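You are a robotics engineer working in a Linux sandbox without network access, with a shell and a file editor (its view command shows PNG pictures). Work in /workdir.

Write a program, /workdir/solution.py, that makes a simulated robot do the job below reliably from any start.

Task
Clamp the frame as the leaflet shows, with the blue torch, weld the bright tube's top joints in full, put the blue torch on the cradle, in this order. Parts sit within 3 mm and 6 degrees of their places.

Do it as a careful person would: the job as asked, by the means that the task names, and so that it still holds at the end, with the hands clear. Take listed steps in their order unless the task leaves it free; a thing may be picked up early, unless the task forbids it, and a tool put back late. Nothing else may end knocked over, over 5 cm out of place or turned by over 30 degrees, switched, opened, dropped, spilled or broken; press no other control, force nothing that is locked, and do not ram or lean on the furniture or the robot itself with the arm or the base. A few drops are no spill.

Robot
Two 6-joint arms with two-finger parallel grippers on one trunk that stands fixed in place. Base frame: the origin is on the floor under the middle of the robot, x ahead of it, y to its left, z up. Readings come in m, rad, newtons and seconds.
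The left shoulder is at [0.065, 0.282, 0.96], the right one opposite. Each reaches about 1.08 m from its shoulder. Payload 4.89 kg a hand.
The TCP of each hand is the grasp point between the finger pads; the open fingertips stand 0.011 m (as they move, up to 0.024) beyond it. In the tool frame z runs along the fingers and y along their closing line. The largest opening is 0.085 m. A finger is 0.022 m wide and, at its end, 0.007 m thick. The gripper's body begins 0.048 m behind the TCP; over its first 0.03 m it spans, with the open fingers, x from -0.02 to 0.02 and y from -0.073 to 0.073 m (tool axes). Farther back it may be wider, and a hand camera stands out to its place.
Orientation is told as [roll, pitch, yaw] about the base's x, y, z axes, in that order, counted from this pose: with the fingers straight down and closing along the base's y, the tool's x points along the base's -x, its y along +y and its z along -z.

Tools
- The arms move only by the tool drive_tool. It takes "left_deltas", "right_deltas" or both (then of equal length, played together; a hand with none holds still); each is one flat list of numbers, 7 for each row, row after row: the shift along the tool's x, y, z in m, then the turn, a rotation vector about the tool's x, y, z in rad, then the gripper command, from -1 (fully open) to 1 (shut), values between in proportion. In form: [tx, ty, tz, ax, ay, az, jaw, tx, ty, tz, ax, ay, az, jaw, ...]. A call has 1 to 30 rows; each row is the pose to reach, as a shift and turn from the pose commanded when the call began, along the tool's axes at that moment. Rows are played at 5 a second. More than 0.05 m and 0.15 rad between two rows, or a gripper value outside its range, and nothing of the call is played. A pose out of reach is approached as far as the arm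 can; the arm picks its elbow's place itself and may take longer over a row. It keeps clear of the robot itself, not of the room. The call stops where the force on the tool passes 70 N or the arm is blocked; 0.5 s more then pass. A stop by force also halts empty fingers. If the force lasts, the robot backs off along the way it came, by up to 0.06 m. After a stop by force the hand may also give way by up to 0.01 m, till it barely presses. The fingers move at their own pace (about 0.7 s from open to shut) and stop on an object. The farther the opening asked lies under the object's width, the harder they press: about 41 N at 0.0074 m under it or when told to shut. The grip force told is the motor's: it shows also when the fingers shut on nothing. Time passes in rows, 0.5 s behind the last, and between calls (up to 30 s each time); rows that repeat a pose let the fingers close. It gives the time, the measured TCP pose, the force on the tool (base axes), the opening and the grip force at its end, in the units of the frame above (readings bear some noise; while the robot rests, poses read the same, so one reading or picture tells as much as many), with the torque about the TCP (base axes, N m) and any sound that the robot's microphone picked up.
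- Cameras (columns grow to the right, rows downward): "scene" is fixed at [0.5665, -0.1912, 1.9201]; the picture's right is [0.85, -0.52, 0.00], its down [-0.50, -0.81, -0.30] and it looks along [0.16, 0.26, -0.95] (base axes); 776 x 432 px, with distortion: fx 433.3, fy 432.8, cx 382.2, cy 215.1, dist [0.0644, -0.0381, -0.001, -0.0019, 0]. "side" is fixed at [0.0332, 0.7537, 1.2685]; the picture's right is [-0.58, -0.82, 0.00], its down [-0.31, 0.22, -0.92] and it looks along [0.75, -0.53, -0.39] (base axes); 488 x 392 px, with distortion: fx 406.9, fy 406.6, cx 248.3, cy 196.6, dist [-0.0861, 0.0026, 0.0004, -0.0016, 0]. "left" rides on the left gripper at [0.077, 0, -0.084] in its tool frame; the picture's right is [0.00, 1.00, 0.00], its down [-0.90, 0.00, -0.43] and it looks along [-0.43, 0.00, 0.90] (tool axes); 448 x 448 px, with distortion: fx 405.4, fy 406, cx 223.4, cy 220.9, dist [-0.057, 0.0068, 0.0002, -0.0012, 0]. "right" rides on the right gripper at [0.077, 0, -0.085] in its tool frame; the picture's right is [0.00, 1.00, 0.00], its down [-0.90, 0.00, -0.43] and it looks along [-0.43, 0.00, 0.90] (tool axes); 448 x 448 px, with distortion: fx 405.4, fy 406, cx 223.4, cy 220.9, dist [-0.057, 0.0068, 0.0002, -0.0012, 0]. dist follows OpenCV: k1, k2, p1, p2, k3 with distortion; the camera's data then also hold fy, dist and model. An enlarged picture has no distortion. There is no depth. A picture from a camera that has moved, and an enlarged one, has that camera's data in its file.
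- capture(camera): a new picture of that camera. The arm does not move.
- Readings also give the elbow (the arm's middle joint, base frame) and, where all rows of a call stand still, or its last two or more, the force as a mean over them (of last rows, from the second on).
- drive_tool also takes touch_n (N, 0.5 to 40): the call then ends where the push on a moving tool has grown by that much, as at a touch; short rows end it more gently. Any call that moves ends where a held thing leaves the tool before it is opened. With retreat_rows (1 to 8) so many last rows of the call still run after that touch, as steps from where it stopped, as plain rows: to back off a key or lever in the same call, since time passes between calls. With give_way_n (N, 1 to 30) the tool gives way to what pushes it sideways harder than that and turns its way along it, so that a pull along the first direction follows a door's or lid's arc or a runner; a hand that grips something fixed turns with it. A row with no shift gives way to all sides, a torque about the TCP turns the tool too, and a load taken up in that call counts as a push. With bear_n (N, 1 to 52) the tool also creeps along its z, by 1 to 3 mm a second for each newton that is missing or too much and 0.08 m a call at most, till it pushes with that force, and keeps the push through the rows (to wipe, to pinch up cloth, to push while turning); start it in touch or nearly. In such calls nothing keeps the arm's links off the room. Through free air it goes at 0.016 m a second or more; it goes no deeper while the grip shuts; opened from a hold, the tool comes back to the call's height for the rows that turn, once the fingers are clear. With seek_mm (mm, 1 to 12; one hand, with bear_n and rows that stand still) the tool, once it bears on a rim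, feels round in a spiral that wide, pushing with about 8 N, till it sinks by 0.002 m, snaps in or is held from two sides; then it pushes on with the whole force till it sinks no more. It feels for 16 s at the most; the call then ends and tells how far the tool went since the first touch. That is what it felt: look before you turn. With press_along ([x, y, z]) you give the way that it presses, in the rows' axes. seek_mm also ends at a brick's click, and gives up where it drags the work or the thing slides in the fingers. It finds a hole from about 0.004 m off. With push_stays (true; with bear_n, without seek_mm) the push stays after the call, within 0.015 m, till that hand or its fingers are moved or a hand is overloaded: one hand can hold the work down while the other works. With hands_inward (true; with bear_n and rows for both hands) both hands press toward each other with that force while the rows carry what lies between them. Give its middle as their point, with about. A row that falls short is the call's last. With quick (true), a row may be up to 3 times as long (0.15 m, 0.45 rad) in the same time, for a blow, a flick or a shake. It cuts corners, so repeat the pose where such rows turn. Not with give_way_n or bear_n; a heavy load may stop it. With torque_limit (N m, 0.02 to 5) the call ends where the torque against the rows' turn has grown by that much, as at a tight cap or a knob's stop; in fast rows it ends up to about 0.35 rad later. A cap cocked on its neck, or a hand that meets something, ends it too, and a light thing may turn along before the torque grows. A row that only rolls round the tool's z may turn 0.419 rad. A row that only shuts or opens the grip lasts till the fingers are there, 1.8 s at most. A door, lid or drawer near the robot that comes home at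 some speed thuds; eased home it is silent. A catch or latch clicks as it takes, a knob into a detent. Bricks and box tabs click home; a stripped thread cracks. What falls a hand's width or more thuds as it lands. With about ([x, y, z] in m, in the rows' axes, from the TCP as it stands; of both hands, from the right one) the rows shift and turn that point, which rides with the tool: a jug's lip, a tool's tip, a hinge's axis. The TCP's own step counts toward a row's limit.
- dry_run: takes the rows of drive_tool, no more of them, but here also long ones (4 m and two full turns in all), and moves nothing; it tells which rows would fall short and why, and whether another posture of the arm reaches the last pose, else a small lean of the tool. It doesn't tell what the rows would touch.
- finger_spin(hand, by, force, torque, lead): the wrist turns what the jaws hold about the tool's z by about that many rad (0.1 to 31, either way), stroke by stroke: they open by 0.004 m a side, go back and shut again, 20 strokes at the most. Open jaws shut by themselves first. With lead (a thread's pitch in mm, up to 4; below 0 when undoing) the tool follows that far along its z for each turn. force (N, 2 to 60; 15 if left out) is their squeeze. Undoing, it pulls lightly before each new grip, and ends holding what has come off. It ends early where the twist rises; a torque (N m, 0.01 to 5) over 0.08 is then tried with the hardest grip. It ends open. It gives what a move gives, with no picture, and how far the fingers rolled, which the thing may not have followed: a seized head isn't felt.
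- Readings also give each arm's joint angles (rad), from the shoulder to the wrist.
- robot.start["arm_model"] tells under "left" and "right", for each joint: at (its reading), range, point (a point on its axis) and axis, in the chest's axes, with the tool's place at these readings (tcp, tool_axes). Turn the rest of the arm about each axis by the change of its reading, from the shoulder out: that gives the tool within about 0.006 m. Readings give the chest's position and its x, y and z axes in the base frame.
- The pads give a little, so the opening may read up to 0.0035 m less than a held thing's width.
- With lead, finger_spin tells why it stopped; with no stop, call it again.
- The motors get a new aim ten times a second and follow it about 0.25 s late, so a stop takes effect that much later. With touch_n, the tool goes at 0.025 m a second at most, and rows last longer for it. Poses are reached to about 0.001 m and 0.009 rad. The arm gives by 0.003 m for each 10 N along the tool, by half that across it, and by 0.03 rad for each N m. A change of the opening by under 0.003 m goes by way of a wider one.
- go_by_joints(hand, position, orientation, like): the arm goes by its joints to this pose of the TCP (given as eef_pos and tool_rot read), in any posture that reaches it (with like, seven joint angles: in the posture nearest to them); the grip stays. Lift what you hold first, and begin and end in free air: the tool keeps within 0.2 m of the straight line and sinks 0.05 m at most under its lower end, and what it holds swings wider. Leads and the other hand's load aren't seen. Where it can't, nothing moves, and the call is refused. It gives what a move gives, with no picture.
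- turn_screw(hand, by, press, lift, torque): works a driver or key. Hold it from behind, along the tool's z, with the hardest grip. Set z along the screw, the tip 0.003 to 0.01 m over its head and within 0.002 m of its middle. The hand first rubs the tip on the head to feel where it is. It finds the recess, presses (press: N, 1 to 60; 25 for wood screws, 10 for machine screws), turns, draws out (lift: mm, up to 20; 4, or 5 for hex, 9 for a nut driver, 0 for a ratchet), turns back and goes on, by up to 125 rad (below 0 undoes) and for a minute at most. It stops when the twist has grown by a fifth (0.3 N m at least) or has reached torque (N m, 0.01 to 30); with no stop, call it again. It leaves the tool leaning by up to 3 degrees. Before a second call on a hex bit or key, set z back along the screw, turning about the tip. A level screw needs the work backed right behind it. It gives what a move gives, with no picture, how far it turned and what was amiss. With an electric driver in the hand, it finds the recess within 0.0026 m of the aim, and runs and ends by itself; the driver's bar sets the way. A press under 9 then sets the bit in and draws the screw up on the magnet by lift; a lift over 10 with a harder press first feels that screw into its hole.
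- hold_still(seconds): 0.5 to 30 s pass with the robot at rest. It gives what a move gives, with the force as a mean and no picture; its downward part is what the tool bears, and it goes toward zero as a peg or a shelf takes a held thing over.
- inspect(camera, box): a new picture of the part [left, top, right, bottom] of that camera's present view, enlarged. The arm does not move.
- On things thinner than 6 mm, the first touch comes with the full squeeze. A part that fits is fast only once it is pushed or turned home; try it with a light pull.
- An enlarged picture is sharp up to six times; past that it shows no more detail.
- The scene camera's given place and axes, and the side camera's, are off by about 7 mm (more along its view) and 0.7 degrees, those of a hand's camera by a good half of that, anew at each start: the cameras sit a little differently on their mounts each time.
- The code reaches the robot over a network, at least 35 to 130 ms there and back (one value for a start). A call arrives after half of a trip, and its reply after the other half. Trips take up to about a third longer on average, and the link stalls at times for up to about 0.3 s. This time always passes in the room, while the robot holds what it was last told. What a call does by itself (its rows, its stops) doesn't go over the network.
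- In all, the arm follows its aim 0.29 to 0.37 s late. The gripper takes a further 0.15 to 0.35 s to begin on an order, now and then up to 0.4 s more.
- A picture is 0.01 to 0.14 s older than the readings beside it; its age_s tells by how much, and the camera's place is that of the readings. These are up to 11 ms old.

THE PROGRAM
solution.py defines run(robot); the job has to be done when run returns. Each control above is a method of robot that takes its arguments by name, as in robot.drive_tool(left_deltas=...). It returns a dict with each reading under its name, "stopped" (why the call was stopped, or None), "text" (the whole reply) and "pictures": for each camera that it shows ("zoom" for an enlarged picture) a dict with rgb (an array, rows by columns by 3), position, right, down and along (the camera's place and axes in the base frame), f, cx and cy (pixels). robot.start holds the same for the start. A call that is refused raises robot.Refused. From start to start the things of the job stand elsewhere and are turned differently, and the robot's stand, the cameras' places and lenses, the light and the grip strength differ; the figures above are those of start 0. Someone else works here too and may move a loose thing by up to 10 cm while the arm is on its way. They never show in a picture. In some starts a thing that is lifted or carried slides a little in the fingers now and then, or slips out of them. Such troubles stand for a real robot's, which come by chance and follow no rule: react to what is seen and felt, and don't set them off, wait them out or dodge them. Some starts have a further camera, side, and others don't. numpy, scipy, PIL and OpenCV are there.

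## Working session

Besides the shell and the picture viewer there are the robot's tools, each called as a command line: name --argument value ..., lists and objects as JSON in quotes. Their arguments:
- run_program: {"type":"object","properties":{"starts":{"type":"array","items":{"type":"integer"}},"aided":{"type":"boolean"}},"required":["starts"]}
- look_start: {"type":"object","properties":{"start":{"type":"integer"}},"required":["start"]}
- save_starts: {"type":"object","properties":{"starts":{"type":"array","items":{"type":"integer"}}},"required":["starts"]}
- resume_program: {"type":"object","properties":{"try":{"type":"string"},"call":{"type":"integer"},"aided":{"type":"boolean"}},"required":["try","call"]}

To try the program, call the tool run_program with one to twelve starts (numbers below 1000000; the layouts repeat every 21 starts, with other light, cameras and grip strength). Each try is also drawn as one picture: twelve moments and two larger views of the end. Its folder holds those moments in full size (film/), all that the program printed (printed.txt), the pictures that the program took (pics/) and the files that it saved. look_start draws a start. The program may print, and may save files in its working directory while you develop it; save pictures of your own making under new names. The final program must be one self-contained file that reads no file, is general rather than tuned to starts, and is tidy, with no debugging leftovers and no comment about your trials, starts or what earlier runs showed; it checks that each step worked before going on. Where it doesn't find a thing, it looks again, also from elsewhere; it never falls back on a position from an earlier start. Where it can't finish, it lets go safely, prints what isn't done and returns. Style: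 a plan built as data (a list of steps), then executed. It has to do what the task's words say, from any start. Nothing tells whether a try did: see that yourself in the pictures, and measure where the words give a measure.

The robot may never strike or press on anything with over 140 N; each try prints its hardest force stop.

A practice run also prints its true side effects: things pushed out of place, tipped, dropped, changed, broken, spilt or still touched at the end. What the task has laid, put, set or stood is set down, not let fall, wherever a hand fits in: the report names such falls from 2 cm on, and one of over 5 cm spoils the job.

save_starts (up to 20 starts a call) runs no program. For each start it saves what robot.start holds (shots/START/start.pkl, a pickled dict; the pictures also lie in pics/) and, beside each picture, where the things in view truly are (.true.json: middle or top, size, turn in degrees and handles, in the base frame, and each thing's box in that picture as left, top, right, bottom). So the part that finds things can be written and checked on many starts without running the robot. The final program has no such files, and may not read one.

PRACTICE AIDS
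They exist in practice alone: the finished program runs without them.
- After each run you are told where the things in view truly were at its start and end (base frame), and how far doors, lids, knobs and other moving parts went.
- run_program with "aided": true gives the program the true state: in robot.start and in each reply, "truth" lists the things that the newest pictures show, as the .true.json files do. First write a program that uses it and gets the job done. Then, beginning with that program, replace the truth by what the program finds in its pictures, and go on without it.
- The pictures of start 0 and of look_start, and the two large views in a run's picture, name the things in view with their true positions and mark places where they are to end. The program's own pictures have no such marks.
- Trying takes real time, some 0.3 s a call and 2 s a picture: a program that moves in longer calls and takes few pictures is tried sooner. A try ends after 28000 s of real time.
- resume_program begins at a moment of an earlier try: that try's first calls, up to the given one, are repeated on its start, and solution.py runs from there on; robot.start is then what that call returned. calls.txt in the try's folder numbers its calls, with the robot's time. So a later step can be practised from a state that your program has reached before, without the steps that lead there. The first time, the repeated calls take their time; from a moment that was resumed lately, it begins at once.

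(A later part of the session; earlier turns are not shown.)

```bash
cd /workdir && cat src/p1_geom.py src/p2_things.py; cat src/p[0-9]*_*.py | grep -vE '^ *trace\(' | awk '{n=length($0); if(n>120)a++; if(n>130)b++; if(n>140)c++} END{print NR,a,b,c}'
```

```text
"""Clamp an H frame in its fixture, weld the tube's top joints and put the torch back.

Lengths are in mm and angles in degrees. A pose is a 4 x 4 matrix in the robot's base frame unless
said otherwise. The bench frame has its origin in the middle of the fixture plate's top, x toward the
leaflet and y along the plate. A box is a pose whose columns are scaled to its half sizes.
"""
import copy
import itertools
from dataclasses import dataclass

import cv2
import numpy as np
from numpy.linalg import inv, norm
from scipy import ndimage
from scipy.optimize import least_squares
from scipy.spatial import ConvexHull
from scipy.spatial.transform import Rotation


class Setback(Exception):
    """An attempt at a step did not work."""


# ---------------------------------------------------------------------------------------- geometry

UP = np.array([0.0, 0.0, 1.0])
CORNERS = np.array(list(itertools.product((-1.0, 1.0), repeat=3)))
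NEXT, LAST = [1, 2, 0], [2, 0, 1]


def cross(a, b):
    return a[..., NEXT] * b[..., LAST] - a[..., LAST] * b[..., NEXT]


def shift(x=0.0, y=0.0, z=0.0):
    pose = np.eye(4)
    pose[:3, 3] = x, y, z
    return pose


def turn(axis, degrees):
    pose = np.eye(4)
    pose[:3, :3] = Rotation.from_euler(axis, degrees, degrees=True).as_matrix()
    return pose


def twist(six):
    """The poses of shifts and rotation vectors."""
    six = np.asarray(six, float)
    pose = np.zeros(six.shape[:-1] + (4, 4))
    pose[..., :3, :3] = Rotation.from_rotvec(six[..., 3:], degrees=True).as_matrix()
    pose[..., :3, 3], pose[..., 3, 3] = six[..., :3], 1
    return pose


def untwist(pose):
    return np.r_[pose[:3, 3], Rotation.from_matrix(pose[:3, :3]).as_rotvec(degrees=True)]


def apart(a, b):
    """Distance and angle between two poses."""
    six = untwist(inv(a) @ b)
    return norm(six[:3]), norm(six[3:])


def unit(vectors):
    return vectors / np.maximum(norm(vectors, axis=-1, keepdims=True), 1e-9)


def frame(origin, z, x):
    """Poses with the given z axis and their x axis as near to x as can be."""
    origin, z, x = np.broadcast_arrays(origin, unit(np.asarray(z, float)), np.asarray(x, float))
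    y = unit(cross(z, x))
    pose = np.zeros(origin.shape[:-1] + (4, 4))
    pose[..., :3, :] = np.stack([cross(y, z), y, z, origin], axis=-1)
    pose[..., 3, 3] = 1
    return pose


def apply(pose, points):
    return np.asarray(points, float) @ pose[:3, :3].T + pose[:3, 3]


def straight(start, goal, step, angle=7.0):
    """Evenly spaced poses after start, up to goal."""
    six = untwist(inv(start) @ goal)
    count = int(np.ceil(max(norm(six[:3]) / step, norm(six[3:]) / angle, 1)))
    return [start @ twist(six * k / count) for k in range(1, count + 1)]


def box(x0, x1, y0, y1, z0, z1):
    centre = shift((x0 + x1) / 2, (y0 + y1) / 2, (z0 + z1) / 2)
    return centre @ np.diag([abs(x1 - x0) / 2, abs(y1 - y0) / 2, abs(z1 - z0) / 2, 1])


def rod(start, end, radius, extra=0.0):
    """Square boxes from start to end, reaching past both by extra."""
    start, end = np.asarray(start, float), np.asarray(end, float)
    boxes = frame((start + end) / 2, end - start, np.array([0.001, 0.002, 1.0]))
    boxes[..., :3, :2] *= radius
    boxes[..., :3, 2] *= norm(end - start, axis=-1, keepdims=True) / 2 + extra
    return boxes


def grown(boxes, margin):
    boxes = boxes.copy()
    boxes[..., :3, :3] *= 1 + margin / norm(boxes[..., :3, :3], axis=-2, keepdims=True)
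    return boxes


def separation(a, b):
    """The widest gap between pairs of boxes along any separating axis; below zero where they overlap."""
    half_a, half_b = norm(a[:, :3, :3], axis=1), norm(b[:, :3, :3], axis=1)
    axes_a = (a[:, :3, :3] / half_a[:, None]).transpose(0, 2, 1)
    turned = axes_a @ (b[:, :3, :3] / half_b[:, None])
    between, size = axes_a @ (b[:, :3, 3:] - a[:, :3, 3:]), np.abs(turned)
    half_a, half_b = half_a[:, :, None], half_b[:, None]
    faces_a = np.abs(between) - half_a - (size * half_b).sum(2, keepdims=True)
    faces_b = np.abs((turned * between).sum(1, keepdims=True)) - half_b - (size * half_a).sum(1, keepdims=True)
    edges = (np.abs(between[:, LAST] * turned[:, NEXT] - between[:, NEXT] * turned[:, LAST])
             - half_a[:, NEXT] * size[:, LAST] - half_a[:, LAST] * size[:, NEXT]
             - half_b[..., NEXT] * size[..., LAST] - half_b[..., LAST] * size[..., NEXT])
    edges = np.where(size < 0.9999, edges / np.sqrt(np.maximum(1 - size ** 2, 1e-6)), -np.inf)
    return np.maximum(np.maximum(faces_a, faces_b), edges).max((1, 2))


def clearance(moving, fixed, enough=16.0):
    """For each set of moving boxes, its least separation from the fixed ones, up to enough."""
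    centres, spans = moving[..., :3, 3], np.abs(moving[..., :3, :3]).sum(-1) + enough
    places, sizes = fixed[:, :3, 3], np.abs(fixed[:, :3, :3]).sum(-1)
    low, high = (centres - spans).min(1, keepdims=True), (centres + spans).max(1, keepdims=True)
    sets, others = np.nonzero(((low < places + sizes) & (high > places - sizes)).all(-1))
    pairs, members = np.nonzero((np.abs(centres[sets] - places[others, None]) < spans[sets] + sizes[others, None]).all(-1))
    least = np.full(len(moving), float(enough))
    np.minimum.at(least, sets[pairs], separation(moving[sets[pairs], members], fixed[others[pairs]]))
    return least


def inside(points, boxes):
    """For each box, which of the points lie in it."""
    local = inv(boxes)
    return np.abs(points @ local[:, :3, :3].transpose(0, 2, 1) + local[:, None, :3, 3]).max(-1) < 1


def hidden(eye, points, boxes):
    """Which points have one of the boxes between them and the eye."""
    local = inv(boxes)
    origin = (local[:, :3, :3] @ eye + local[:, :3, 3])[:, None]
    rays = (points - eye) @ local[:, :3, :3].transpose(0, 2, 1) + 1e-12
    low, high = (-1 - origin) / rays, (1 - origin) / rays
    enter, leave = np.minimum(low, high).max(-1), np.maximum(low, high).min(-1)
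    return ((enter < leave) & (enter < 1) & (leave > 0)).any(0)


class Shape:
    """A body made of convex pieces, with points along its edges for fitting it to pictures.

    Pieces for which no hue is given only hide the others. Edges that bend by less than crease show in outline alone.
    """

    def __init__(self, pieces, hues, crease, spacing=1.5):
        self.pieces, self.crease = [np.asarray(piece, float) for piece in pieces], np.cos(np.radians(crease))
        self.corners = np.concatenate(self.pieces)
        self.middle = (self.corners.min(0) + self.corners.max(0)) / 2
        self.radius = norm(self.corners - self.middle, axis=1).max()
        hulls = [ConvexHull(piece) for piece in self.pieces]
        self.planes = [np.unique(hull.equations.round(6), axis=0) for hull in hulls]
        samples = []
        for hull, hue in zip(hulls, hues):
            for start, end, one, other in self._edges(hull):
                runs = int(np.ceil(norm(end - start) / (spacing * RUN)))
                for run in ((np.arange(runs * RUN) + 0.5) / (runs * RUN)).reshape(runs, RUN):
                    points, along = start + run[:, None] * (end - start), unit(end - start)
                    if not self._seamless(points.mean(0), along, one):
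                        samples.append((points, along, one, other, norm(end - start) / runs, hue))
        self.runs, self.along, self.one, self.other, self.lengths, self.hues = map(np.array, zip(*samples))
        self.alike = (np.array(hues)[:, None] == self.hues).all(-1)

    @staticmethod
    def _edges(hull):
        for face, neighbours in enumerate(hull.neighbors):
            for neighbour in neighbours[neighbours > face]:
                one, other = hull.equations[[face, neighbour], :3]
                if one @ other < 0.999:
                    ends = np.intersect1d(hull.simplices[face], hull.simplices[neighbour])
                    yield *hull.points[ends], one, other

    def _seamless(self, point, along, normal):
        """Whether an edge is buried in the body or lies flush in a face."""
        angles = np.radians(np.arange(5, 360, 10))[:, None]
        ring = point + 0.2 * (np.cos(angles) * normal + np.sin(angles) * cross(along, normal))
        inside = np.any([(ring @ p[:, :3].T + p[:, 3] < 0).all(1) for p in self.planes], axis=0).sum()
        return inside in (len(ring), len(ring) / 2)

    def _met(self, eye, points, until):
        """For each piece, whether the rays from the eye to the points meet it before that share of the way."""
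        met = []
        for planes in self.planes:
            slope = (points - eye) @ planes[:, :3].T + 1e-12
            reach = -(planes[:, :3] @ eye + planes[:, 3]) / slope
            enter = np.where(slope < 0, reach, -np.inf).max(1)
            met.append(enter < np.minimum(np.where(slope > 0, reach, np.inf).min(1), until))
        return np.array(met)

    def visible(self, eye):
        """The runs of edge points seen from the eye, their outward ways and which are on the outline of their hue."""
        middles = self.runs.mean(1)
        sight = unit(eye - middles)
        one, other = (self.one * sight).sum(1) > 0, (self.other * sight).sum(1) > 0
        keep = np.nonzero((one != other) | (one & other & ((self.one * self.other).sum(1) < self.crease)))[0]
        keep = keep[~self._met(eye, middles[keep] + 0.6 * sight[keep], 1).any(0)]
        outward = unit(cross(self.along[keep], sight[keep]))
        outward *= np.sign((outward * (self.one + self.other)[keep]).sum(1, keepdims=True) + 1e-9)
        behind = self._met(eye, middles[keep] + 0.4 * outward, np.inf)[:len(self.alike)]
        return keep, outward, ~(behind & self.alike[:, keep]).any(0)


RUN = 5  # edge points that are matched together


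def prism(axis, start, end, section):
    """Corners of a section drawn along an axis; the section gives the other two axes in order."""
    return np.array([np.insert(np.array(corner, float), axis, at) for at in (start, end) for corner in section])


def rounded(width, height, radius, facets=3):
    """Corners of a centred rectangle with round corners."""
    return [(sx * (width / 2 - radius + radius * np.cos(a)), sy * (height / 2 - radius + radius * np.sin(a)))
            for sx in (-1, 1) for sy in (-1, 1) for a in np.linspace(0, np.pi / 2, facets + 1)]


def cone(start, end, first, last, sides=12):
    """Corners of a round piece that tapers from one radius to another."""
    axes = frame(np.zeros(3), np.subtract(end, start), np.array([0.3, 1.0, 0.2]))
    angles = np.linspace(0, 2 * np.pi, sides, endpoint=False)[:, None]
    ring = np.cos(angles) * axes[:3, 0] + np.sin(angles) * axes[:3, 1]
    return np.concatenate([start + first * ring, end + last * ring])


# ------------------------------------------------------------------------------------------ things

HANDS = ("left", "right")
SIDE = {"left": 1, "right": -1}
OTHER = {"left": "right", "right": "left"}
FULL_OPENING = 85.0
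SQUARE, SLIGHT, STEEP = (0,), (4, -4, 8, -8), (14, -14, 22, -22, 30, -30)      # skews of the pads to a part's sides

# A hue is told by how far one colour channel stands above another.
GREY, YELLOW, RED, BLUE, COPPER = np.array([(0, 0, 0), (0, 1, -1), (1, -1, 0), (-1, 0, 1), (1, 0, -1)], np.float32)


def fingertip(opening):
    """How far the fingertips stand beyond the TCP."""
    return np.sqrt(57 ** 2 - (opening / 2 - 6) ** 2) - 31.5


def hand_boxes(narrow, wide=None):
    """The room that a hand takes while its fingers go between two openings; the fingers come first."""
    wide = narrow if wide is None else wide
    tip, back, inner, outer = fingertip(narrow), fingertip(wide), narrow / 2, wide / 2
    fingers = [box(-half, half, side * inner, side * (outer + thick), back - top, tip - bottom)
               for half, thick, top, bottom in ((11, 7, 38, 0), (11, 13, 40, 5.5), (15, 34, 60, 36))
               for side in (-1, 1)]
    body = [box(-20, 20, -43, 43, -100, -40), box(-17, 17, -outer - 36, outer + 36, -62, back - 56),
            box(-20, 20, -73, 73, -98, -56), box(-42, 42, -28, 28, -200, -97), box(-28, 28, -42, 42, -200, -97),
            box(-60, -30, -20, 20, -126, -79), box(59, 101, -19, 19, -119, -77), box(30, 80, -19, 19, -130, -97),
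            box(-48, 48, -48, 48, -295, -190)]
    return np.array(fingers + body)


HAND_BOXES = len(hand_boxes(0))


class Kind:
    """A sort of loose part: its looks, its room, the ways to hold it and the ways it lies."""

    def __init__(self, name, shape, boxes, grasps, rests, symmetries, entry, axis=0):
        self.name, self.shape, self.boxes = name, shape, np.array(boxes)
        self.rests, self.symmetries = rests, symmetries
        self.entry = entry      # a height over its place at which it is still clear of the fixture
        self.pivot = shift(z=axis)      # on the line along x about which the pads can rock it
        self.outer = box(*np.c_[shape.corners.min(0), shape.corners.max(0)].ravel())
        self.ranges = 170 + 1.2 * shape.radius + np.array([0, 50, 120])     # good distances for a camera
        grasps = [(pose, width, cost) for pose, width, cost in grasps
                  if clearance((pose @ hand_boxes(width + 4))[None], self.boxes)[0] > 1.2]
        self.grasps, self.widths, self.costs = map(np.array, zip(*grasps))

    def upright(self, pose):
        return max((pose @ symmetry for symmetry in self.symmetries), key=lambda option: option[2, 2])

    def rocked(self, pose, skew):
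        """The pose in which pads leave a part when they close on it at a skew."""
        return shift(z=min(abs(skew) / 4, 2)) @ pose @ self.pivot @ turn("x", skew) @ inv(self.pivot)

    def skew_costs(self, skew):
        """The added cost of each grasp; at a steep skew only a thin wall comes square in the pads."""
        return np.where((self.widths < 10) | (skew not in STEEP), np.sqrt(abs(skew) / 2.5), np.inf)


def pinches(width, centre, closing, depths, cost):
    """Grasps from all round the closing axis, with the fingertips some way past a centre."""
    return [(shift(*centre) @ closing @ turn("y", lean) @ turn("z", flip) @ shift(z=depth - fingertip(width)),
             width, cost + 0.12 * (depths[0] - depth))
            for lean in range(0, 360, 10) for flip in (0, 180) for depth in depths]


def make_nest():
    """The nest's origin is between its pins under its floor, with x toward its closed end."""
    wall = [(13.1, 6), (18.1, 6), (18.1, 20), (15.8, 20), (13.1, 16)]
    pieces = [prism(2, 0, 6, list(itertools.product((-19.8, 25.7), (-18.1, 18.1)))),
              prism(0, -19.8, 25.7, wall), prism(0, -19.8, 25.7, [(-y, z) for y, z in wall]),
              prism(1, -13.1, 13.1, [(y + 7.6, z) for y, z in wall])]
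    boxes = [box(-19.8, 25.7, -18.1, 18.1, 0, 6), box(20.7, 25.7, -18.1, 18.1, 0, 20), box(-17.4, 17.4, -4.9, 4.9, -11, 0)]
    boxes += [box(-19.8, 25.7, side * 13.1, side * 18.1, 0, 20) for side in (-1, 1)]
    across, lengthwise = np.eye(4), turn("z", 90)
    grasps = pinches(45.5, (3, 0, 7), lengthwise, (9, 5.5), 3.0)
    for x, cost in ((3, 0), (-7, 0.7), (13, 0.7), (-14, 2.5), (20, 2.5)):
        grasps += pinches(36.2, (x, 0, 10), across, (7, 4, 1, -2), cost)
    for side in (-1, 1):
        grasps += pinches(5.0, (0, side * 15.6, 15), across, (6.5, 4.5, 2.5), 3.0)
        grasps += pinches(20.0, (3, side * 11, 10), turn("x", 90), (4, 1), 1.5)
    rests = [shift(z=11), shift(z=25.7) @ turn("y", 90)] + [shift(z=18.1) @ turn("x", a) for a in (90, -90)]
    return Kind("nest", Shape(pieces, [YELLOW] * 4, 25), boxes, grasps, rests, [np.eye(4)], 16, 10)


def make_bar(name, length, entry):
    """A square tube with its origin in its middle and x along it."""
    offsets = [x for x in (0, 12, 22, 32, 48, 64, 80) if x < length / 2 - 12]
    grasps = [grasp for x in offsets + [-x for x in offsets[1:]]
              for grasp in pinches(25.0, (x, 0, 0), np.eye(4), (7, 4, 1, -2), (x / 30) ** 2) if grasp[0][2, 2] < 0]
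    symmetries = [turn("z", yaw) @ turn("x", roll) for yaw in (0, 180) for roll in (0, 90, 180, 270)]
    return Kind(name, Shape([prism(0, -length / 2, length / 2, rounded(24.7, 24.7, 3.3))], [GREY], 53, 2.0),
                [box(-length / 2, length / 2, -12.5, 12.5, -12.5, 12.5)], grasps,
                [shift(z=12.5)], symmetries, entry)


NEST, BEAM, TUBE = make_nest(), make_bar("beam", 190, 18), make_bar("tube", 123, 27)
NEST_PINS = [cone((x, 0, 0), (x, 0, -11), 4.9, 4.9) for x in (-12.5, 12.5)]

# The fixture and its surroundings, in the bench frame.
TABLE_Z, TABLE_FRONT = -32.0, -225.0
HOLES = np.array([(x, y, 0) for x in (-87.5, -62.5, 62.5, 87.5) for y in (-75, -25, 25, 75)], float)
TUBE_X, TOP_FACE_Z = 25.0, 31.0
TABLE = box(TABLE_FRONT, 600, -750, 750, -80, TABLE_Z)
PLATE = box(-112, 112, -170, 170, TABLE_Z, 0)
RACK = box(-191, -147, -175, 175, TABLE_Z, -20)
EARTH_LEAD = [(142, -115, 2), (190, -115, -22), (245, -190, -26), (265, -260, -26), (330, -295, 0)]
FITTINGS = np.array(
    [box(x - 7, x + 7, y - 7, y + 7, 0, 6) for x in (-91, 91) for y in (-147, 147)]
    + [box(TUBE_X - 18, TUBE_X + 18, y - 6, y + 6, 0, 20) for y in (-40, 40)]
    + [box(92, 144, -127, -103, -2, 10)] + [rod(a, b, 8) for a, b in zip(EARTH_LEAD, EARTH_LEAD[1:])])
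BACKDROP = np.array([box(280, 500, -240, 60, TABLE_Z, 200), box(290, 600, -490, -240, TABLE_Z, 260)])
LEAFLET_WIDTH = 420.0
LEAFLET = np.array([turn("y", 27) @ box(-6, 200, -LEAFLET_WIDTH / 2 - 30, LEAFLET_WIDTH / 2 + 30, -5, 340)])
TORCH_LEAD = np.array([box(55, 130, -700, -500, TABLE_Z, 75), box(130, 360, -720, -370, TABLE_Z, 40)])

# A toggle clamp. A lever's frame has its origin in the pivot and z along the handle.
CLAMP_X, LEVER_OPEN, LEVER_SHUT = -28.0, 62.0, 2.0      # the lever's lean from upright
LEVER_HANDLE, LEVER_OPENING = np.array([0, 0, 94.0]), 40.0
LEVER_GRASPS = np.array([shift(z=102) @ turn("z", closing) @ turn("y", 180 + tilt)
                         for closing in range(0, 360, 90) for tilt in range(-60, 61, 15)])


def lever_pose(side, lean):
    return shift(CLAMP_X, side * 149, 27) @ turn("z", 90 - 90 * side) @ turn("x", -lean)


def clamp_boxes(side, lean):
    """Boxes of a clamp in the bench frame; the lever's handle comes last."""
    mount = shift(CLAMP_X) @ turn("z", 90 - 90 * side)
    lowered = 80 * (LEVER_OPEN - lean) / (LEVER_OPEN - LEVER_SHUT)
    arm = mount @ shift(0, 127, 53) @ turn("x", 10 + lowered)
    return np.array([mount @ box(-22, 22, 113, 164, 0, 10), mount @ box(-14, 14, 117, 161, 0, 35),
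                     mount @ box(-12, 12, 117, 137, 35, 63), arm @ box(-9, 9, -8, 8, 0, 70),
                     arm @ box(-8, 8, -24, 26, 44, 60), lever_pose(side, lean) @ box(-13, 13, -20, 9, 0, 62),
                     lever_pose(side, lean) @ box(-7, 7, -10, 10, 62, 119)])


# The torch. Its frame lies on the handle's axis, with x toward the nozzle and z toward the trigger.
NOZZLE = shift(148.5, 0, -62.2) @ turn("y", -35)        # at the nozzle's tip, with z up its axis
WIRE = NOZZLE @ shift(0.3)
TRIGGER = np.array([30.0, 0, 26])       # the middle of its top
CRADLE = np.array([box(-106, 65, -30, 30, -91, -85)]       # in the frame of the torch that lies on it
                  + [box(x - 6, x + 6, -half, half, low, high) for x in (39, -80)
                     for half, low, high in ((24, -85, -18), (31, -18, 11))])


def make_torch():
    handle = np.concatenate([prism(0, x, x, rounded(size, size, size / 3.1, 4))
                             for x, size in ((-94.3, 25.5), (-86.5, 32.3), (45, 32.3), (54.8, 22))])
    trigger = np.concatenate([prism(2, z, z, np.add(rounded(29.1 - less, 16 - less, 3), (TRIGGER[0], 0)))
                              for z, less in ((17, 5.4), (19.7, 0), (25.2, 0), (26.7, 3))])
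    nozzle = apply(NOZZLE, np.concatenate([cone((0, 0, 0), (0, 0, 16), 5.6, 8.2, 16), cone((0, 0, 16), (0, 0, 42), 8.2, 8.2, 16)]))
    bend = [(54, 0, 0), (92, 0, 0), (111, 0, -10), apply(NOZZLE, (0, 0, 42))]
    plain = [cone(a, b, 6, 6) for a, b in zip(bend, bend[1:])] + [cone((-137, 0, 0), (-94, 0, 0), 7, 11)]
    boxes = [box(-95, 55, -16.5, 16.5, -16.5, 16.5), box(15, 45, -8, 8, 16.5, 26), box(-137, -95, -11, 11, -11, 11),
             box(55, 103, -6, 6, -6, 6), NOZZLE @ box(-8, 8, -8, 8, 0, 72)]
    grasps = [grasp for x in (-10, -20, -30, -40) for grasp in pinches(34.0, (x, 0, 0), np.eye(4), (13,), -x / 20)
              if grasp[0][0, 2] > 0.1 and grasp[0][2, 2] < -0.6]       # from behind, which leaves the trigger free
    return Kind("torch", Shape([handle, trigger, nozzle, *plain], [BLUE, RED, COPPER], 120), boxes, grasps, [], [np.eye(4)], 32)


TORCH = make_torch()
HANDLE_MIDDLE, CRADLE_HEIGHT = np.array([-20.0, 0, 0]), TABLE_Z + 91
NOZZLE_CORNERS = apply(NOZZLE @ box(-8, 8, -8, 8, 0, 42), CORNERS)
JOINT_Y, JOINT_HALF = 62.0, 12.5
2221 49 12 1
```

```bash
cd /workdir && cat src/p7_survey.py; python3 -m pyflakes --version; python3 -m black --version; python3 -m pycodestyle --version
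```

```text
# --------------------------------------------------------------------------------- knowing the cell

STOCK = {NEST: 4, BEAM: 2, TUBE: 1, TORCH: 1}
WORKTOP = ((-245, 270), (-560, 640))      # the part of the table on which parts are looked for
ON_A_LEVEL = (4, 3, 0.1, 0.05, 0.05, 1.5)   # the slack of a bar that lies flat, in its own axes


class Surveyor(Mover):
    """Finds the fixture and the things around it."""

    def in_bench(self, points):
        return apply(self.cell.bench, points)

    def blockers(self, but=None):
        """What may hide a part from a camera."""
        return np.concatenate([self.cell.bench @ grown(PLATE[None], -1), self.cell.obstacles(but)[3:]])

    def yellow(self, but=None):
        nests = [part.boxes() for part in self.cell.loose + self.cell.fitted if part.kind is NEST and part is not but]
        return np.concatenate([grown(self.cell.cradle_boxes(), 4), *nests])

    def looks(self):
        """Views of the worktop, each with its camera: from overhead first, then from the hands, held high."""
        self.park(*HANDS)
        yield "scene", self.view("scene")
        for hand in HANDS:
            for y in (140, 400):
                if self.try_travel(hand, self.cell.bench @ frame((-170, SIDE[hand] * y, 360), -UP, (-1, 0, 0))):
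                    yield hand, self.view(hand)
            self.park(hand)

    def find_fixture(self):
        """Find the plate, and the leaflet and the cradle beside it; calibrate all cameras by the plate's holes."""
        cell = self.cell
        found = next(filter(None, (find_holes(view, WITHIN_REACH, 450) for _, view in self.looks())), None)
        if found is None:
            raise Setback("the fixture plate is not in sight")
        cell.bench = found[2]
        self.find_leaflet()
        self.find_cradle()
        sightings = self.sight_holes("scene", 60)
        for hand in HANDS:
            earlier = []
            for roll in (-10, -100, 0, 90, -60, 50):
                if len(earlier) < 4 and self.vantage(hand, self.in_bench(HOLES), (300, 340), earlier, roll=roll):
                    new = self.sight_holes(hand, 25)
                    earlier += [view for _, view, _, _ in new]
                    sightings += new
            self.park(hand)
        if len(sightings) < 6:
            raise Setback("the cameras do not see the plate's holes")
        bench, corrections, error = calibrate(sightings, cell.bench)
        trace("calibration", len(sightings), error, untwist(bench), {k: untwist(v) for k, v in corrections.items()})
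        if error > 0.5 or not set(HANDS) <= set(corrections):
            raise Setback("the cameras do not agree on the plate's holes")
        for camera, correction in corrections.items():
            self.cameras.mounts[camera] = self.cameras.mounts[camera] @ correction
        cell.leaflet, cell.bench = bench @ inv(cell.bench) @ cell.leaflet, bench
        self.find_cradle()

    def find_leaflet(self):
        for _, view in self.looks():
            foot, clear = leaflet_foot(Chart([view], self.cell.bench @ shift(z=TABLE_Z), (125, 440), (-200, 640), 2.0))
            trace("leaflet", clear, untwist(inv(self.cell.bench) @ foot))
            if clear > 0.5:
                self.cell.leaflet = foot @ LEAFLET
                return
        raise Setback("the leaflet's stand is not in sight")

    def find_cradle(self):
        """The cradle stands under the torch, which lies on it at first."""
        cell = self.cell
        for camera, view in self.looks():
            pose = torch_from_above(Chart([view], cell.bench @ shift(z=CRADLE_HEIGHT), *WORKTOP, 2.0), cell.leaflet)
            if pose is not None:
                view = self.view(camera, Part(TORCH, pose).corners(), 30)
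                found = search([view], TORCH.shape, pose, cell.leaflet, (4, 3, 0.1, 0.1, 0.1, 1.5), pose)
                trace("cradle", camera, found.support, untwist(inv(cell.bench) @ pose), untwist(inv(cell.bench) @ found.pose))
                if found.support > 0.4:
                    cell.cradle = found.pose
                    cell.loose = [Part(TORCH, found.pose, 1.0)]
                    return
        raise Setback("the torch is not in sight")

    def sight_holes(self, camera, margin):
        view = self.view(camera, self.in_bench(HOLES), margin)
        found = find_holes(view, self.cell.bench, 170)
        return [] if found is None else [(camera, view, *found[:2])]

    def overhead_views(self):
        self.park(*HANDS)
        return [self.view("scene", self.in_bench([(x, y + dy, TABLE_Z) for x in WORKTOP[0] for dy in (-205, 205)]))
                for y in (-355, 40, 435)]

    def missing(self, kind):
        return STOCK[kind] - sum(part.kind is kind for part in self.cell.loose + self.cell.fitted)

    def survey(self):
        """Bring the list of loose parts up to date; what the camera overhead misses, the hands look for."""
        cell, views = self.cell, self.overhead_views()
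        cell.loose = [part for part in cell.loose if not self.has_moved(part, clearest(views, part.centre))]
        self.spot(views)
        if any(map(self.missing, STOCK)):
            for camera, view in self.looks():
                if camera in HANDS:
                    self.spot([view])

    def has_moved(self, part, view):
        """Whether a view shows that a part is not where it was."""
        blockers = self.blockers(part)
        if view.shows(part.corners(), blockers).mean() < 0.3:
            return False
        found = fit([view], part.kind.shape, part.pose, blockers, (1, 1, 0.5, 1, 1, 1), reaches=(1.5, 1, 0.8))
        trace("   unmoved", part.kind.name, round(found.support, 2), round(found.length), untwist(inv(part.pose) @ found.pose))
        return found.support < 0.5 or apart(found.pose, part.pose)[0] > 1.5 + part.doubt

    def spot(self, views):
        """Add the missing parts that the views show to the list."""
        chart = Chart(views, self.cell.bench @ shift(z=TABLE_Z + 25), *WORKTOP, 1.5)
        for kind, spot in ((TORCH, self.spot_torch), (NEST, self.spot_nest), (TUBE, self.spot_bar), (BEAM, self.spot_bar)):
            while self.missing(kind) and (part := spot(views, chart, kind)):
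                self.cell.loose.append(part)

    def on_ground(self, views, point, height):
        """The clearest view of a charted point, and where its ray is at a height over the table or the plate."""
        view = clearest(views, point)
        over_plate = inside(point[None], self.cell.bench @ grown(PLATE[None], 2) @ np.diag([1, 1, 9, 1])).any()
        return view, view.on_level(view.project(point), self.cell.bench[2, 3] + height + (0 if over_plate else TABLE_Z))

    def spot_torch(self, views, chart, kind):
        pose = torch_from_above(chart, self.cell.leaflet)
        if pose is None:
            return None
        view, middle = self.on_ground(views, apply(pose, HANDLE_MIDDLE), 16.5)
        cradled = apply(self.cell.cradle, HANDLE_MIDDLE)
        if norm(view.on_level(view.project(middle), cradled[2]) - cradled) < 12:
            return Part(kind, self.cell.cradle, 3.0)
        return Part(kind, shift(*middle - apply(pose, HANDLE_MIDDLE)) @ pose, 30.0)

    def spot_nest(self, views, chart, kind):
        point, share = yellowest(chart, np.concatenate([grown(self.yellow(), 3), self.cell.bench @ BACKDROP, self.cell.leaflet]))
        if share < 0.25:
            return None
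        view, point = self.on_ground(views, point, 21)
        found, merit = find_nest([view], point, self.blockers(), self.yellow(), ON_ITS_PINS, (6, 6, 1, 2, 2, 15))
        trace("   nest", apply(inv(self.cell.bench), point), round(share, 2), round(found.support, 2), round(merit, 2))
        return Part(kind, found.pose, 3.0)

    def spot_bar(self, views, chart, kind):
        best = (0.15, None)
        for score, pose in bar_poses(chart, kind, grown(self.cell.obstacles()[2:], 2), 4):
            if score > best[0]:
                view, centre = self.on_ground(views, pose[:3, 3], 12.5)
                pose[:3, 3] = centre
                found = search([view], kind.shape, pose, self.blockers(), ON_A_LEVEL, pose)
                trace("  ", kind.name, apply(inv(self.cell.bench), found.pose[:3, 3]), round(score, 2), round(found.support, 2), round(found.length))
                best = max(best, (score * found.support, Part(kind, found.pose, 2.0)), key=lambda option: option[0])
        return best[1]

    def close_views(self, part, hand):
        """Two views of a part from different sides."""
        views, points = [], part.corners()
        for hand in (hand, OTHER[hand]):
            for _ in range(2):
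                if len(views) < 2 and self.vantage(hand, points, part.kind.ranges, views, part):
                    views.append(self.view(hand, points, 45))
        if not views:
            raise Setback(f"no camera gets to see the {part.kind.name}")
        return views

    def examine(self, part):
        """Measure a loose part, and those next to it, from close by."""
        hand = "left" if part.centre[1] > 0 else "right"
        self.park(OTHER[hand])
        views, blockers = self.close_views(part, hand), self.blockers(part)
        found = None
        for found in self.guesses(part, views, blockers):
            trace("   examine", part.kind.name, round(found.support, 2), round(found.length), untwist(inv(part.pose) @ found.pose), apply(inv(self.cell.bench), found.pose[:3, 3]))
            if found.support > 0.55:
                break
        else:
            self.cell.loose.remove(part)
            raise Setback(f"the {part.kind.name} is not where it was seen")
        part.pose, part.doubt = found.pose, 0.5
        for other in self.cell.loose:
            if other.doubt > 1 and all(view.shows(other.corners()).mean() > 0.7 for view in views):
                found = fit(views, other.kind.shape, other.pose, self.blockers(other), (2, 2, 2, 3, 3, 3))
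                if found.support > 0.6:
                    other.pose, other.doubt = found.pose, 1.0

    def guesses(self, part, views, blockers):
        """Fits of a part, with ever fewer assumptions on how it lies."""
        if part.kind is NEST:
            for attitudes in (ON_ITS_PINS, ANY_WAY_UP):
                yield find_nest(views, part.centre, blockers, self.yellow(part), attitudes, (6, 6, 9, 15, 15, 15))[0]
        elif part.kind is TORCH:
            yield search(views, TORCH.shape, self.cell.cradle, blockers, (2, 2, 1, 0.1, 0.1, 0.5), self.cell.cradle)
            yield search(views, TORCH.shape, part.pose, blockers, (2, 2, 3, 4, 3, 1), part.pose)
        else:
            yield search(views, part.kind.shape, part.pose, blockers, ON_A_LEVEL, part.pose)
            yield find_propped_bar(views, part.kind, part.pose, blockers, self.cameras.mounts["scene"][:3, 3])


def clearest(views, point):
    """The view that has a point nearest to its middle."""
    return min(views, key=lambda view: np.abs(view.project(point) / view.size - 0.5).max() + hidden(view.eye, point[None], view.body)[0])
python3.13: No module named pyflakes
python3.13: No module named black
python3.13: No module named pycodestyle
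```

```bash
cd /workdir && for f in src/p[0-9]*_*.py; do awk -v f=$(basename $f) 'length($0)>120 && $0 !~ /^ *trace\(/ {print f":"NR": "$0}' $f; done
```

```text
p1_geom.py:133:     pairs, members = np.nonzero((np.abs(centres[sets] - places[others, None]) < spans[sets] + sizes[others, None]).all(-1))
p2_things.py:76:     boxes = [box(-19.8, 25.7, -18.1, 18.1, 0, 6), box(20.7, 25.7, -18.1, 18.1, 0, 20), box(-17.4, 17.4, -4.9, 4.9, -11, 0)]
p2_things.py:156:     nozzle = apply(NOZZLE, np.concatenate([cone((0, 0, 0), (0, 0, 16), 5.6, 8.2, 16), cone((0, 0, 16), (0, 0, 42), 8.2, 8.2, 16)]))
p2_things.py:163:     return Kind("torch", Shape([handle, trigger, nozzle, *plain], [BLUE, RED, COPPER], 120), boxes, grasps, [], [np.eye(4)], 32)
p3_plan.py:176:         ways = [[0 * UP]] * or_stay + [[length * way] for length in (45, 80, 130) for way in (UP, back, unit(back + UP))]
p3_plan.py:303:         """A rough cost of taking a part to a goal, by which parts of a kind are ranked; one that lies on it comes first."""
p3_plan.py:306:         direct = self.least_costs(part, goals, [(part.pose @ s, 0) for s in part.kind.symmetries if (part.pose @ s)[2, 2] > 0.7], PICK_PLAYS)
p3_plan.py:344:         tracks = centre @ twist((moves[:, None] * np.linspace(0.1, 1, 10)[:, None]).reshape(-1, 6)).reshape(-1, 10, 4, 4) @ inv(centre)
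p3_plan.py:348:         costs = reach + norm(moves[:, :2], axis=1) / 100 + np.abs(moves[:, 5]) / 60 - clearance(boxes[:, -1:], others, 30) / 10
p3_plan.py:361:             found += [(costs[k], hand, openings[k], source @ kind.grasps[k]) for k in np.argsort(costs)[:min(4, np.isfinite(costs).sum())]]
p3_plan.py:365:         """Shut fingertips behind a part, as (hand, opening, tool pose), where a track goes straight along one of its axes."""
p3_plan.py:374:         """How to drag or push a part to where it can be lifted: hand, opening, way in, tool poses and the part's end pose."""
p3_plan.py:405:                 costs += np.where(room > 3, 1 + tools[:, 2, 2] + np.abs(self.posture(hand, tools).roll) / 900 - room / 50, np.inf)
p3_plan.py:406:             options += [(cost, hand, grasp, tool) for cost, grasp, tool in zip(costs, LEVER_GRASPS, tools) if cost < np.inf]
p3_plan.py:429:         tips = np.array([(x, y, fingertip(0)) for x in (-11, 11) for y in (-7, 7)]) @ tools[:, :3, :3].transpose(0, 2, 1)
p3_plan.py:445:             torches = np.array([self.torch_over(side, stance, x, height) for x in (-18, 18) for height in (STANDOFF, AIMING_HEIGHT)])
p3_plan.py:450:                 costs += np.where(self.posture(OTHER[hand], torches[:, None] @ presses).possible(10).all(0), extra, np.inf)
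p3_plan.py:458:             costs = np.array([self.grasp_costs(hand, torch, source, PICK_PLAYS[:1])[0] + 2 * TORCH.skew_costs(skew) + TORCH.costs
p3_plan.py:460:             for grasp, width, cost, source in zip(TORCH.grasps, TORCH.widths, costs.min(0), np.array([*sources.values()])[costs.argmin(0)]):
p3_plan.py:464:                     options.append(Transfer(cost, hand, grasp, width, width + PICK_PLAYS[0], torch.pose, source, source))
p3_plan.py:465:         return next((transfer for transfer in sorted(options, key=lambda option: option.cost) if self.pick_ways(torch, transfer)), None)
p3_plan.py:476:         return tools, 8 * covered + 2 * (1 + tools[:, 2, 2]) + (self.posture(hand, tools).roll / 200) ** 2 + ranges / 150
p3_plan.py:482: STANCES = sorted(((abs(yaw - 90) / 30 + abs(tilt) / 8 + abs(roll) / 5, turn("z", yaw) @ turn("y", tilt) @ turn("x", roll))
p3_plan.py:483:                   for yaw in range(15, 121, 15) for tilt, roll in ((0, 0), (-8, 0), (8, 0), (-15, 0), (15, 0), (0, -10), (0, 10))),
p4_vision.py:131:     return numbers, view.project(spots[misses.argmin(1)[numbers]]), shift(*centre) @ turn("z", np.angle(scale, deg=True))
p4_vision.py:231:             (shape.runs[numbers].mean(1) + side * width * outward) @ options[:, :3, :3].transpose(0, 2, 1) + options[:, None, :3, 3]))
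p4_vision.py:251:         if len(starts) < 4 and all(norm(apply(option, shape.corners) - apply(s, shape.corners), axis=1).max() > 3 for s in starts):
p4_vision.py:298:             return cv2.convexHull((((self.view.project(points) - self.middle) * self.scale + half) * 8).astype(np.int32))
p4_vision.py:384:         found.append((score, shift(*chart.point(cell) - chart.pose[:3, 3]) @ chart.pose @ turn("z", angle) @ shift(z=-12.5)))
p4_vision.py:417:     """The pose of a torch whose handle, the largest blue patch, lies level in the chart; the trigger tells its front."""
p4_vision.py:435:     patched = [ndimage.binary_opening(ndimage.binary_fill_holes(warmth > np.median(warmth) + more), np.ones((size, size)))
p4_vision.py:437:     to_bead, to_brown = (cv2.distanceTransform(np.uint8(~mask), cv2.DIST_L2, 5)[len(mask) // 2] * chart.pitch for mask in patched)
p5_robot.py:69:         """Note a hand's new aim. What a free tool is off it counts as sag, less so after a fast move, which scatters."""
p5_robot.py:112:             half = size * np.clip(((np.ptp(pixels, axis=0) / 2 + margin * lens["f"] / depths.mean()) / size).max(), 1 / 12, 0.5)
p6_move.py:30:         way_out, way_in = ([end, *(cell.way_out(hand, end, boxes, obstacles, or_stay=True) or [])] for end in (start, goal))
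p6_move.py:69:         tools, costs = self.cell.viewpoints(hand, mount, points, distances, self.riding(hand), self.obstacles(hand), blockers)
p6_move.py:75:         costs += np.abs(rolls - self.cell.posture(hand, start).roll) / 200 if roll is None else np.abs(rolls - roll) / 20
p7_survey.py:122:         for kind, spot in ((TORCH, self.spot_torch), (NEST, self.spot_nest), (TUBE, self.spot_bar), (BEAM, self.spot_bar)):
p7_survey.py:143:         point, share = yellowest(chart, np.concatenate([grown(self.yellow(), 3), self.cell.bench @ BACKDROP, self.cell.leaflet]))
p7_survey.py:208:     return min(views, key=lambda view: np.abs(view.project(point) / view.size - 0.5).max() + hidden(view.eye, point[None], view.body)[0])
p8_fit.py:5: IN_THE_PADS = ((4, 0.5, 4, 0.7, 6, 0.7), (10, 0.5, 8, 0.7, 14, 0.7))      # a held part's slack, firm and slid, in the tool's axes
p8_fit.py:57:         views = [self.view(hand, part.corners(), 20) for hand in HANDS if norm(self.arms.aims[hand][:3, 3] - part.centre) < 450]
p8_fit.py:121:             near, far = (method(views, load.kind.shape, held.pose, self.blockers(), slack, tool) for method in (fit, search))
p8_fit.py:199:         """Forget a load that has slipped out, and put down one that an earlier attempt left in a hand; keep the torch."""
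p8a_clamp.py:41:                 swing = [cell.bench @ lever_pose(side, passing) @ grasp for passing in np.linspace(lean, LEVER_SHUT - 2.5, 28)]
p8b_weld.py:10: BEAD_PLAYS = (0.0, 1.2, 1.2)        # how far the bead may stay off the seam after each pass; more passes would overheat it
p8b_weld.py:32:             found = fit(views, TUBE.shape, tube.pose, self.blockers(tube), (1.5, 1, 0.5, 1, 1, 1), tube.pose, (2, 1.5, 1, 0.8))
p8b_weld.py:111:         found = fit([look, *views], TORCH.shape, tool @ load.pose, self.blockers(), (1.5, 0.7, 1.5, 0.5, 0.7, 0.5), tool, (2, 1.5, 1, 0.8))
p8b_weld.py:159:                 self.arms.drive(self.both_rows(hand, press, [torch] * 7, [10, TOUCHING, depth, depth, TOUCHING, 10, CLEAR]))
```

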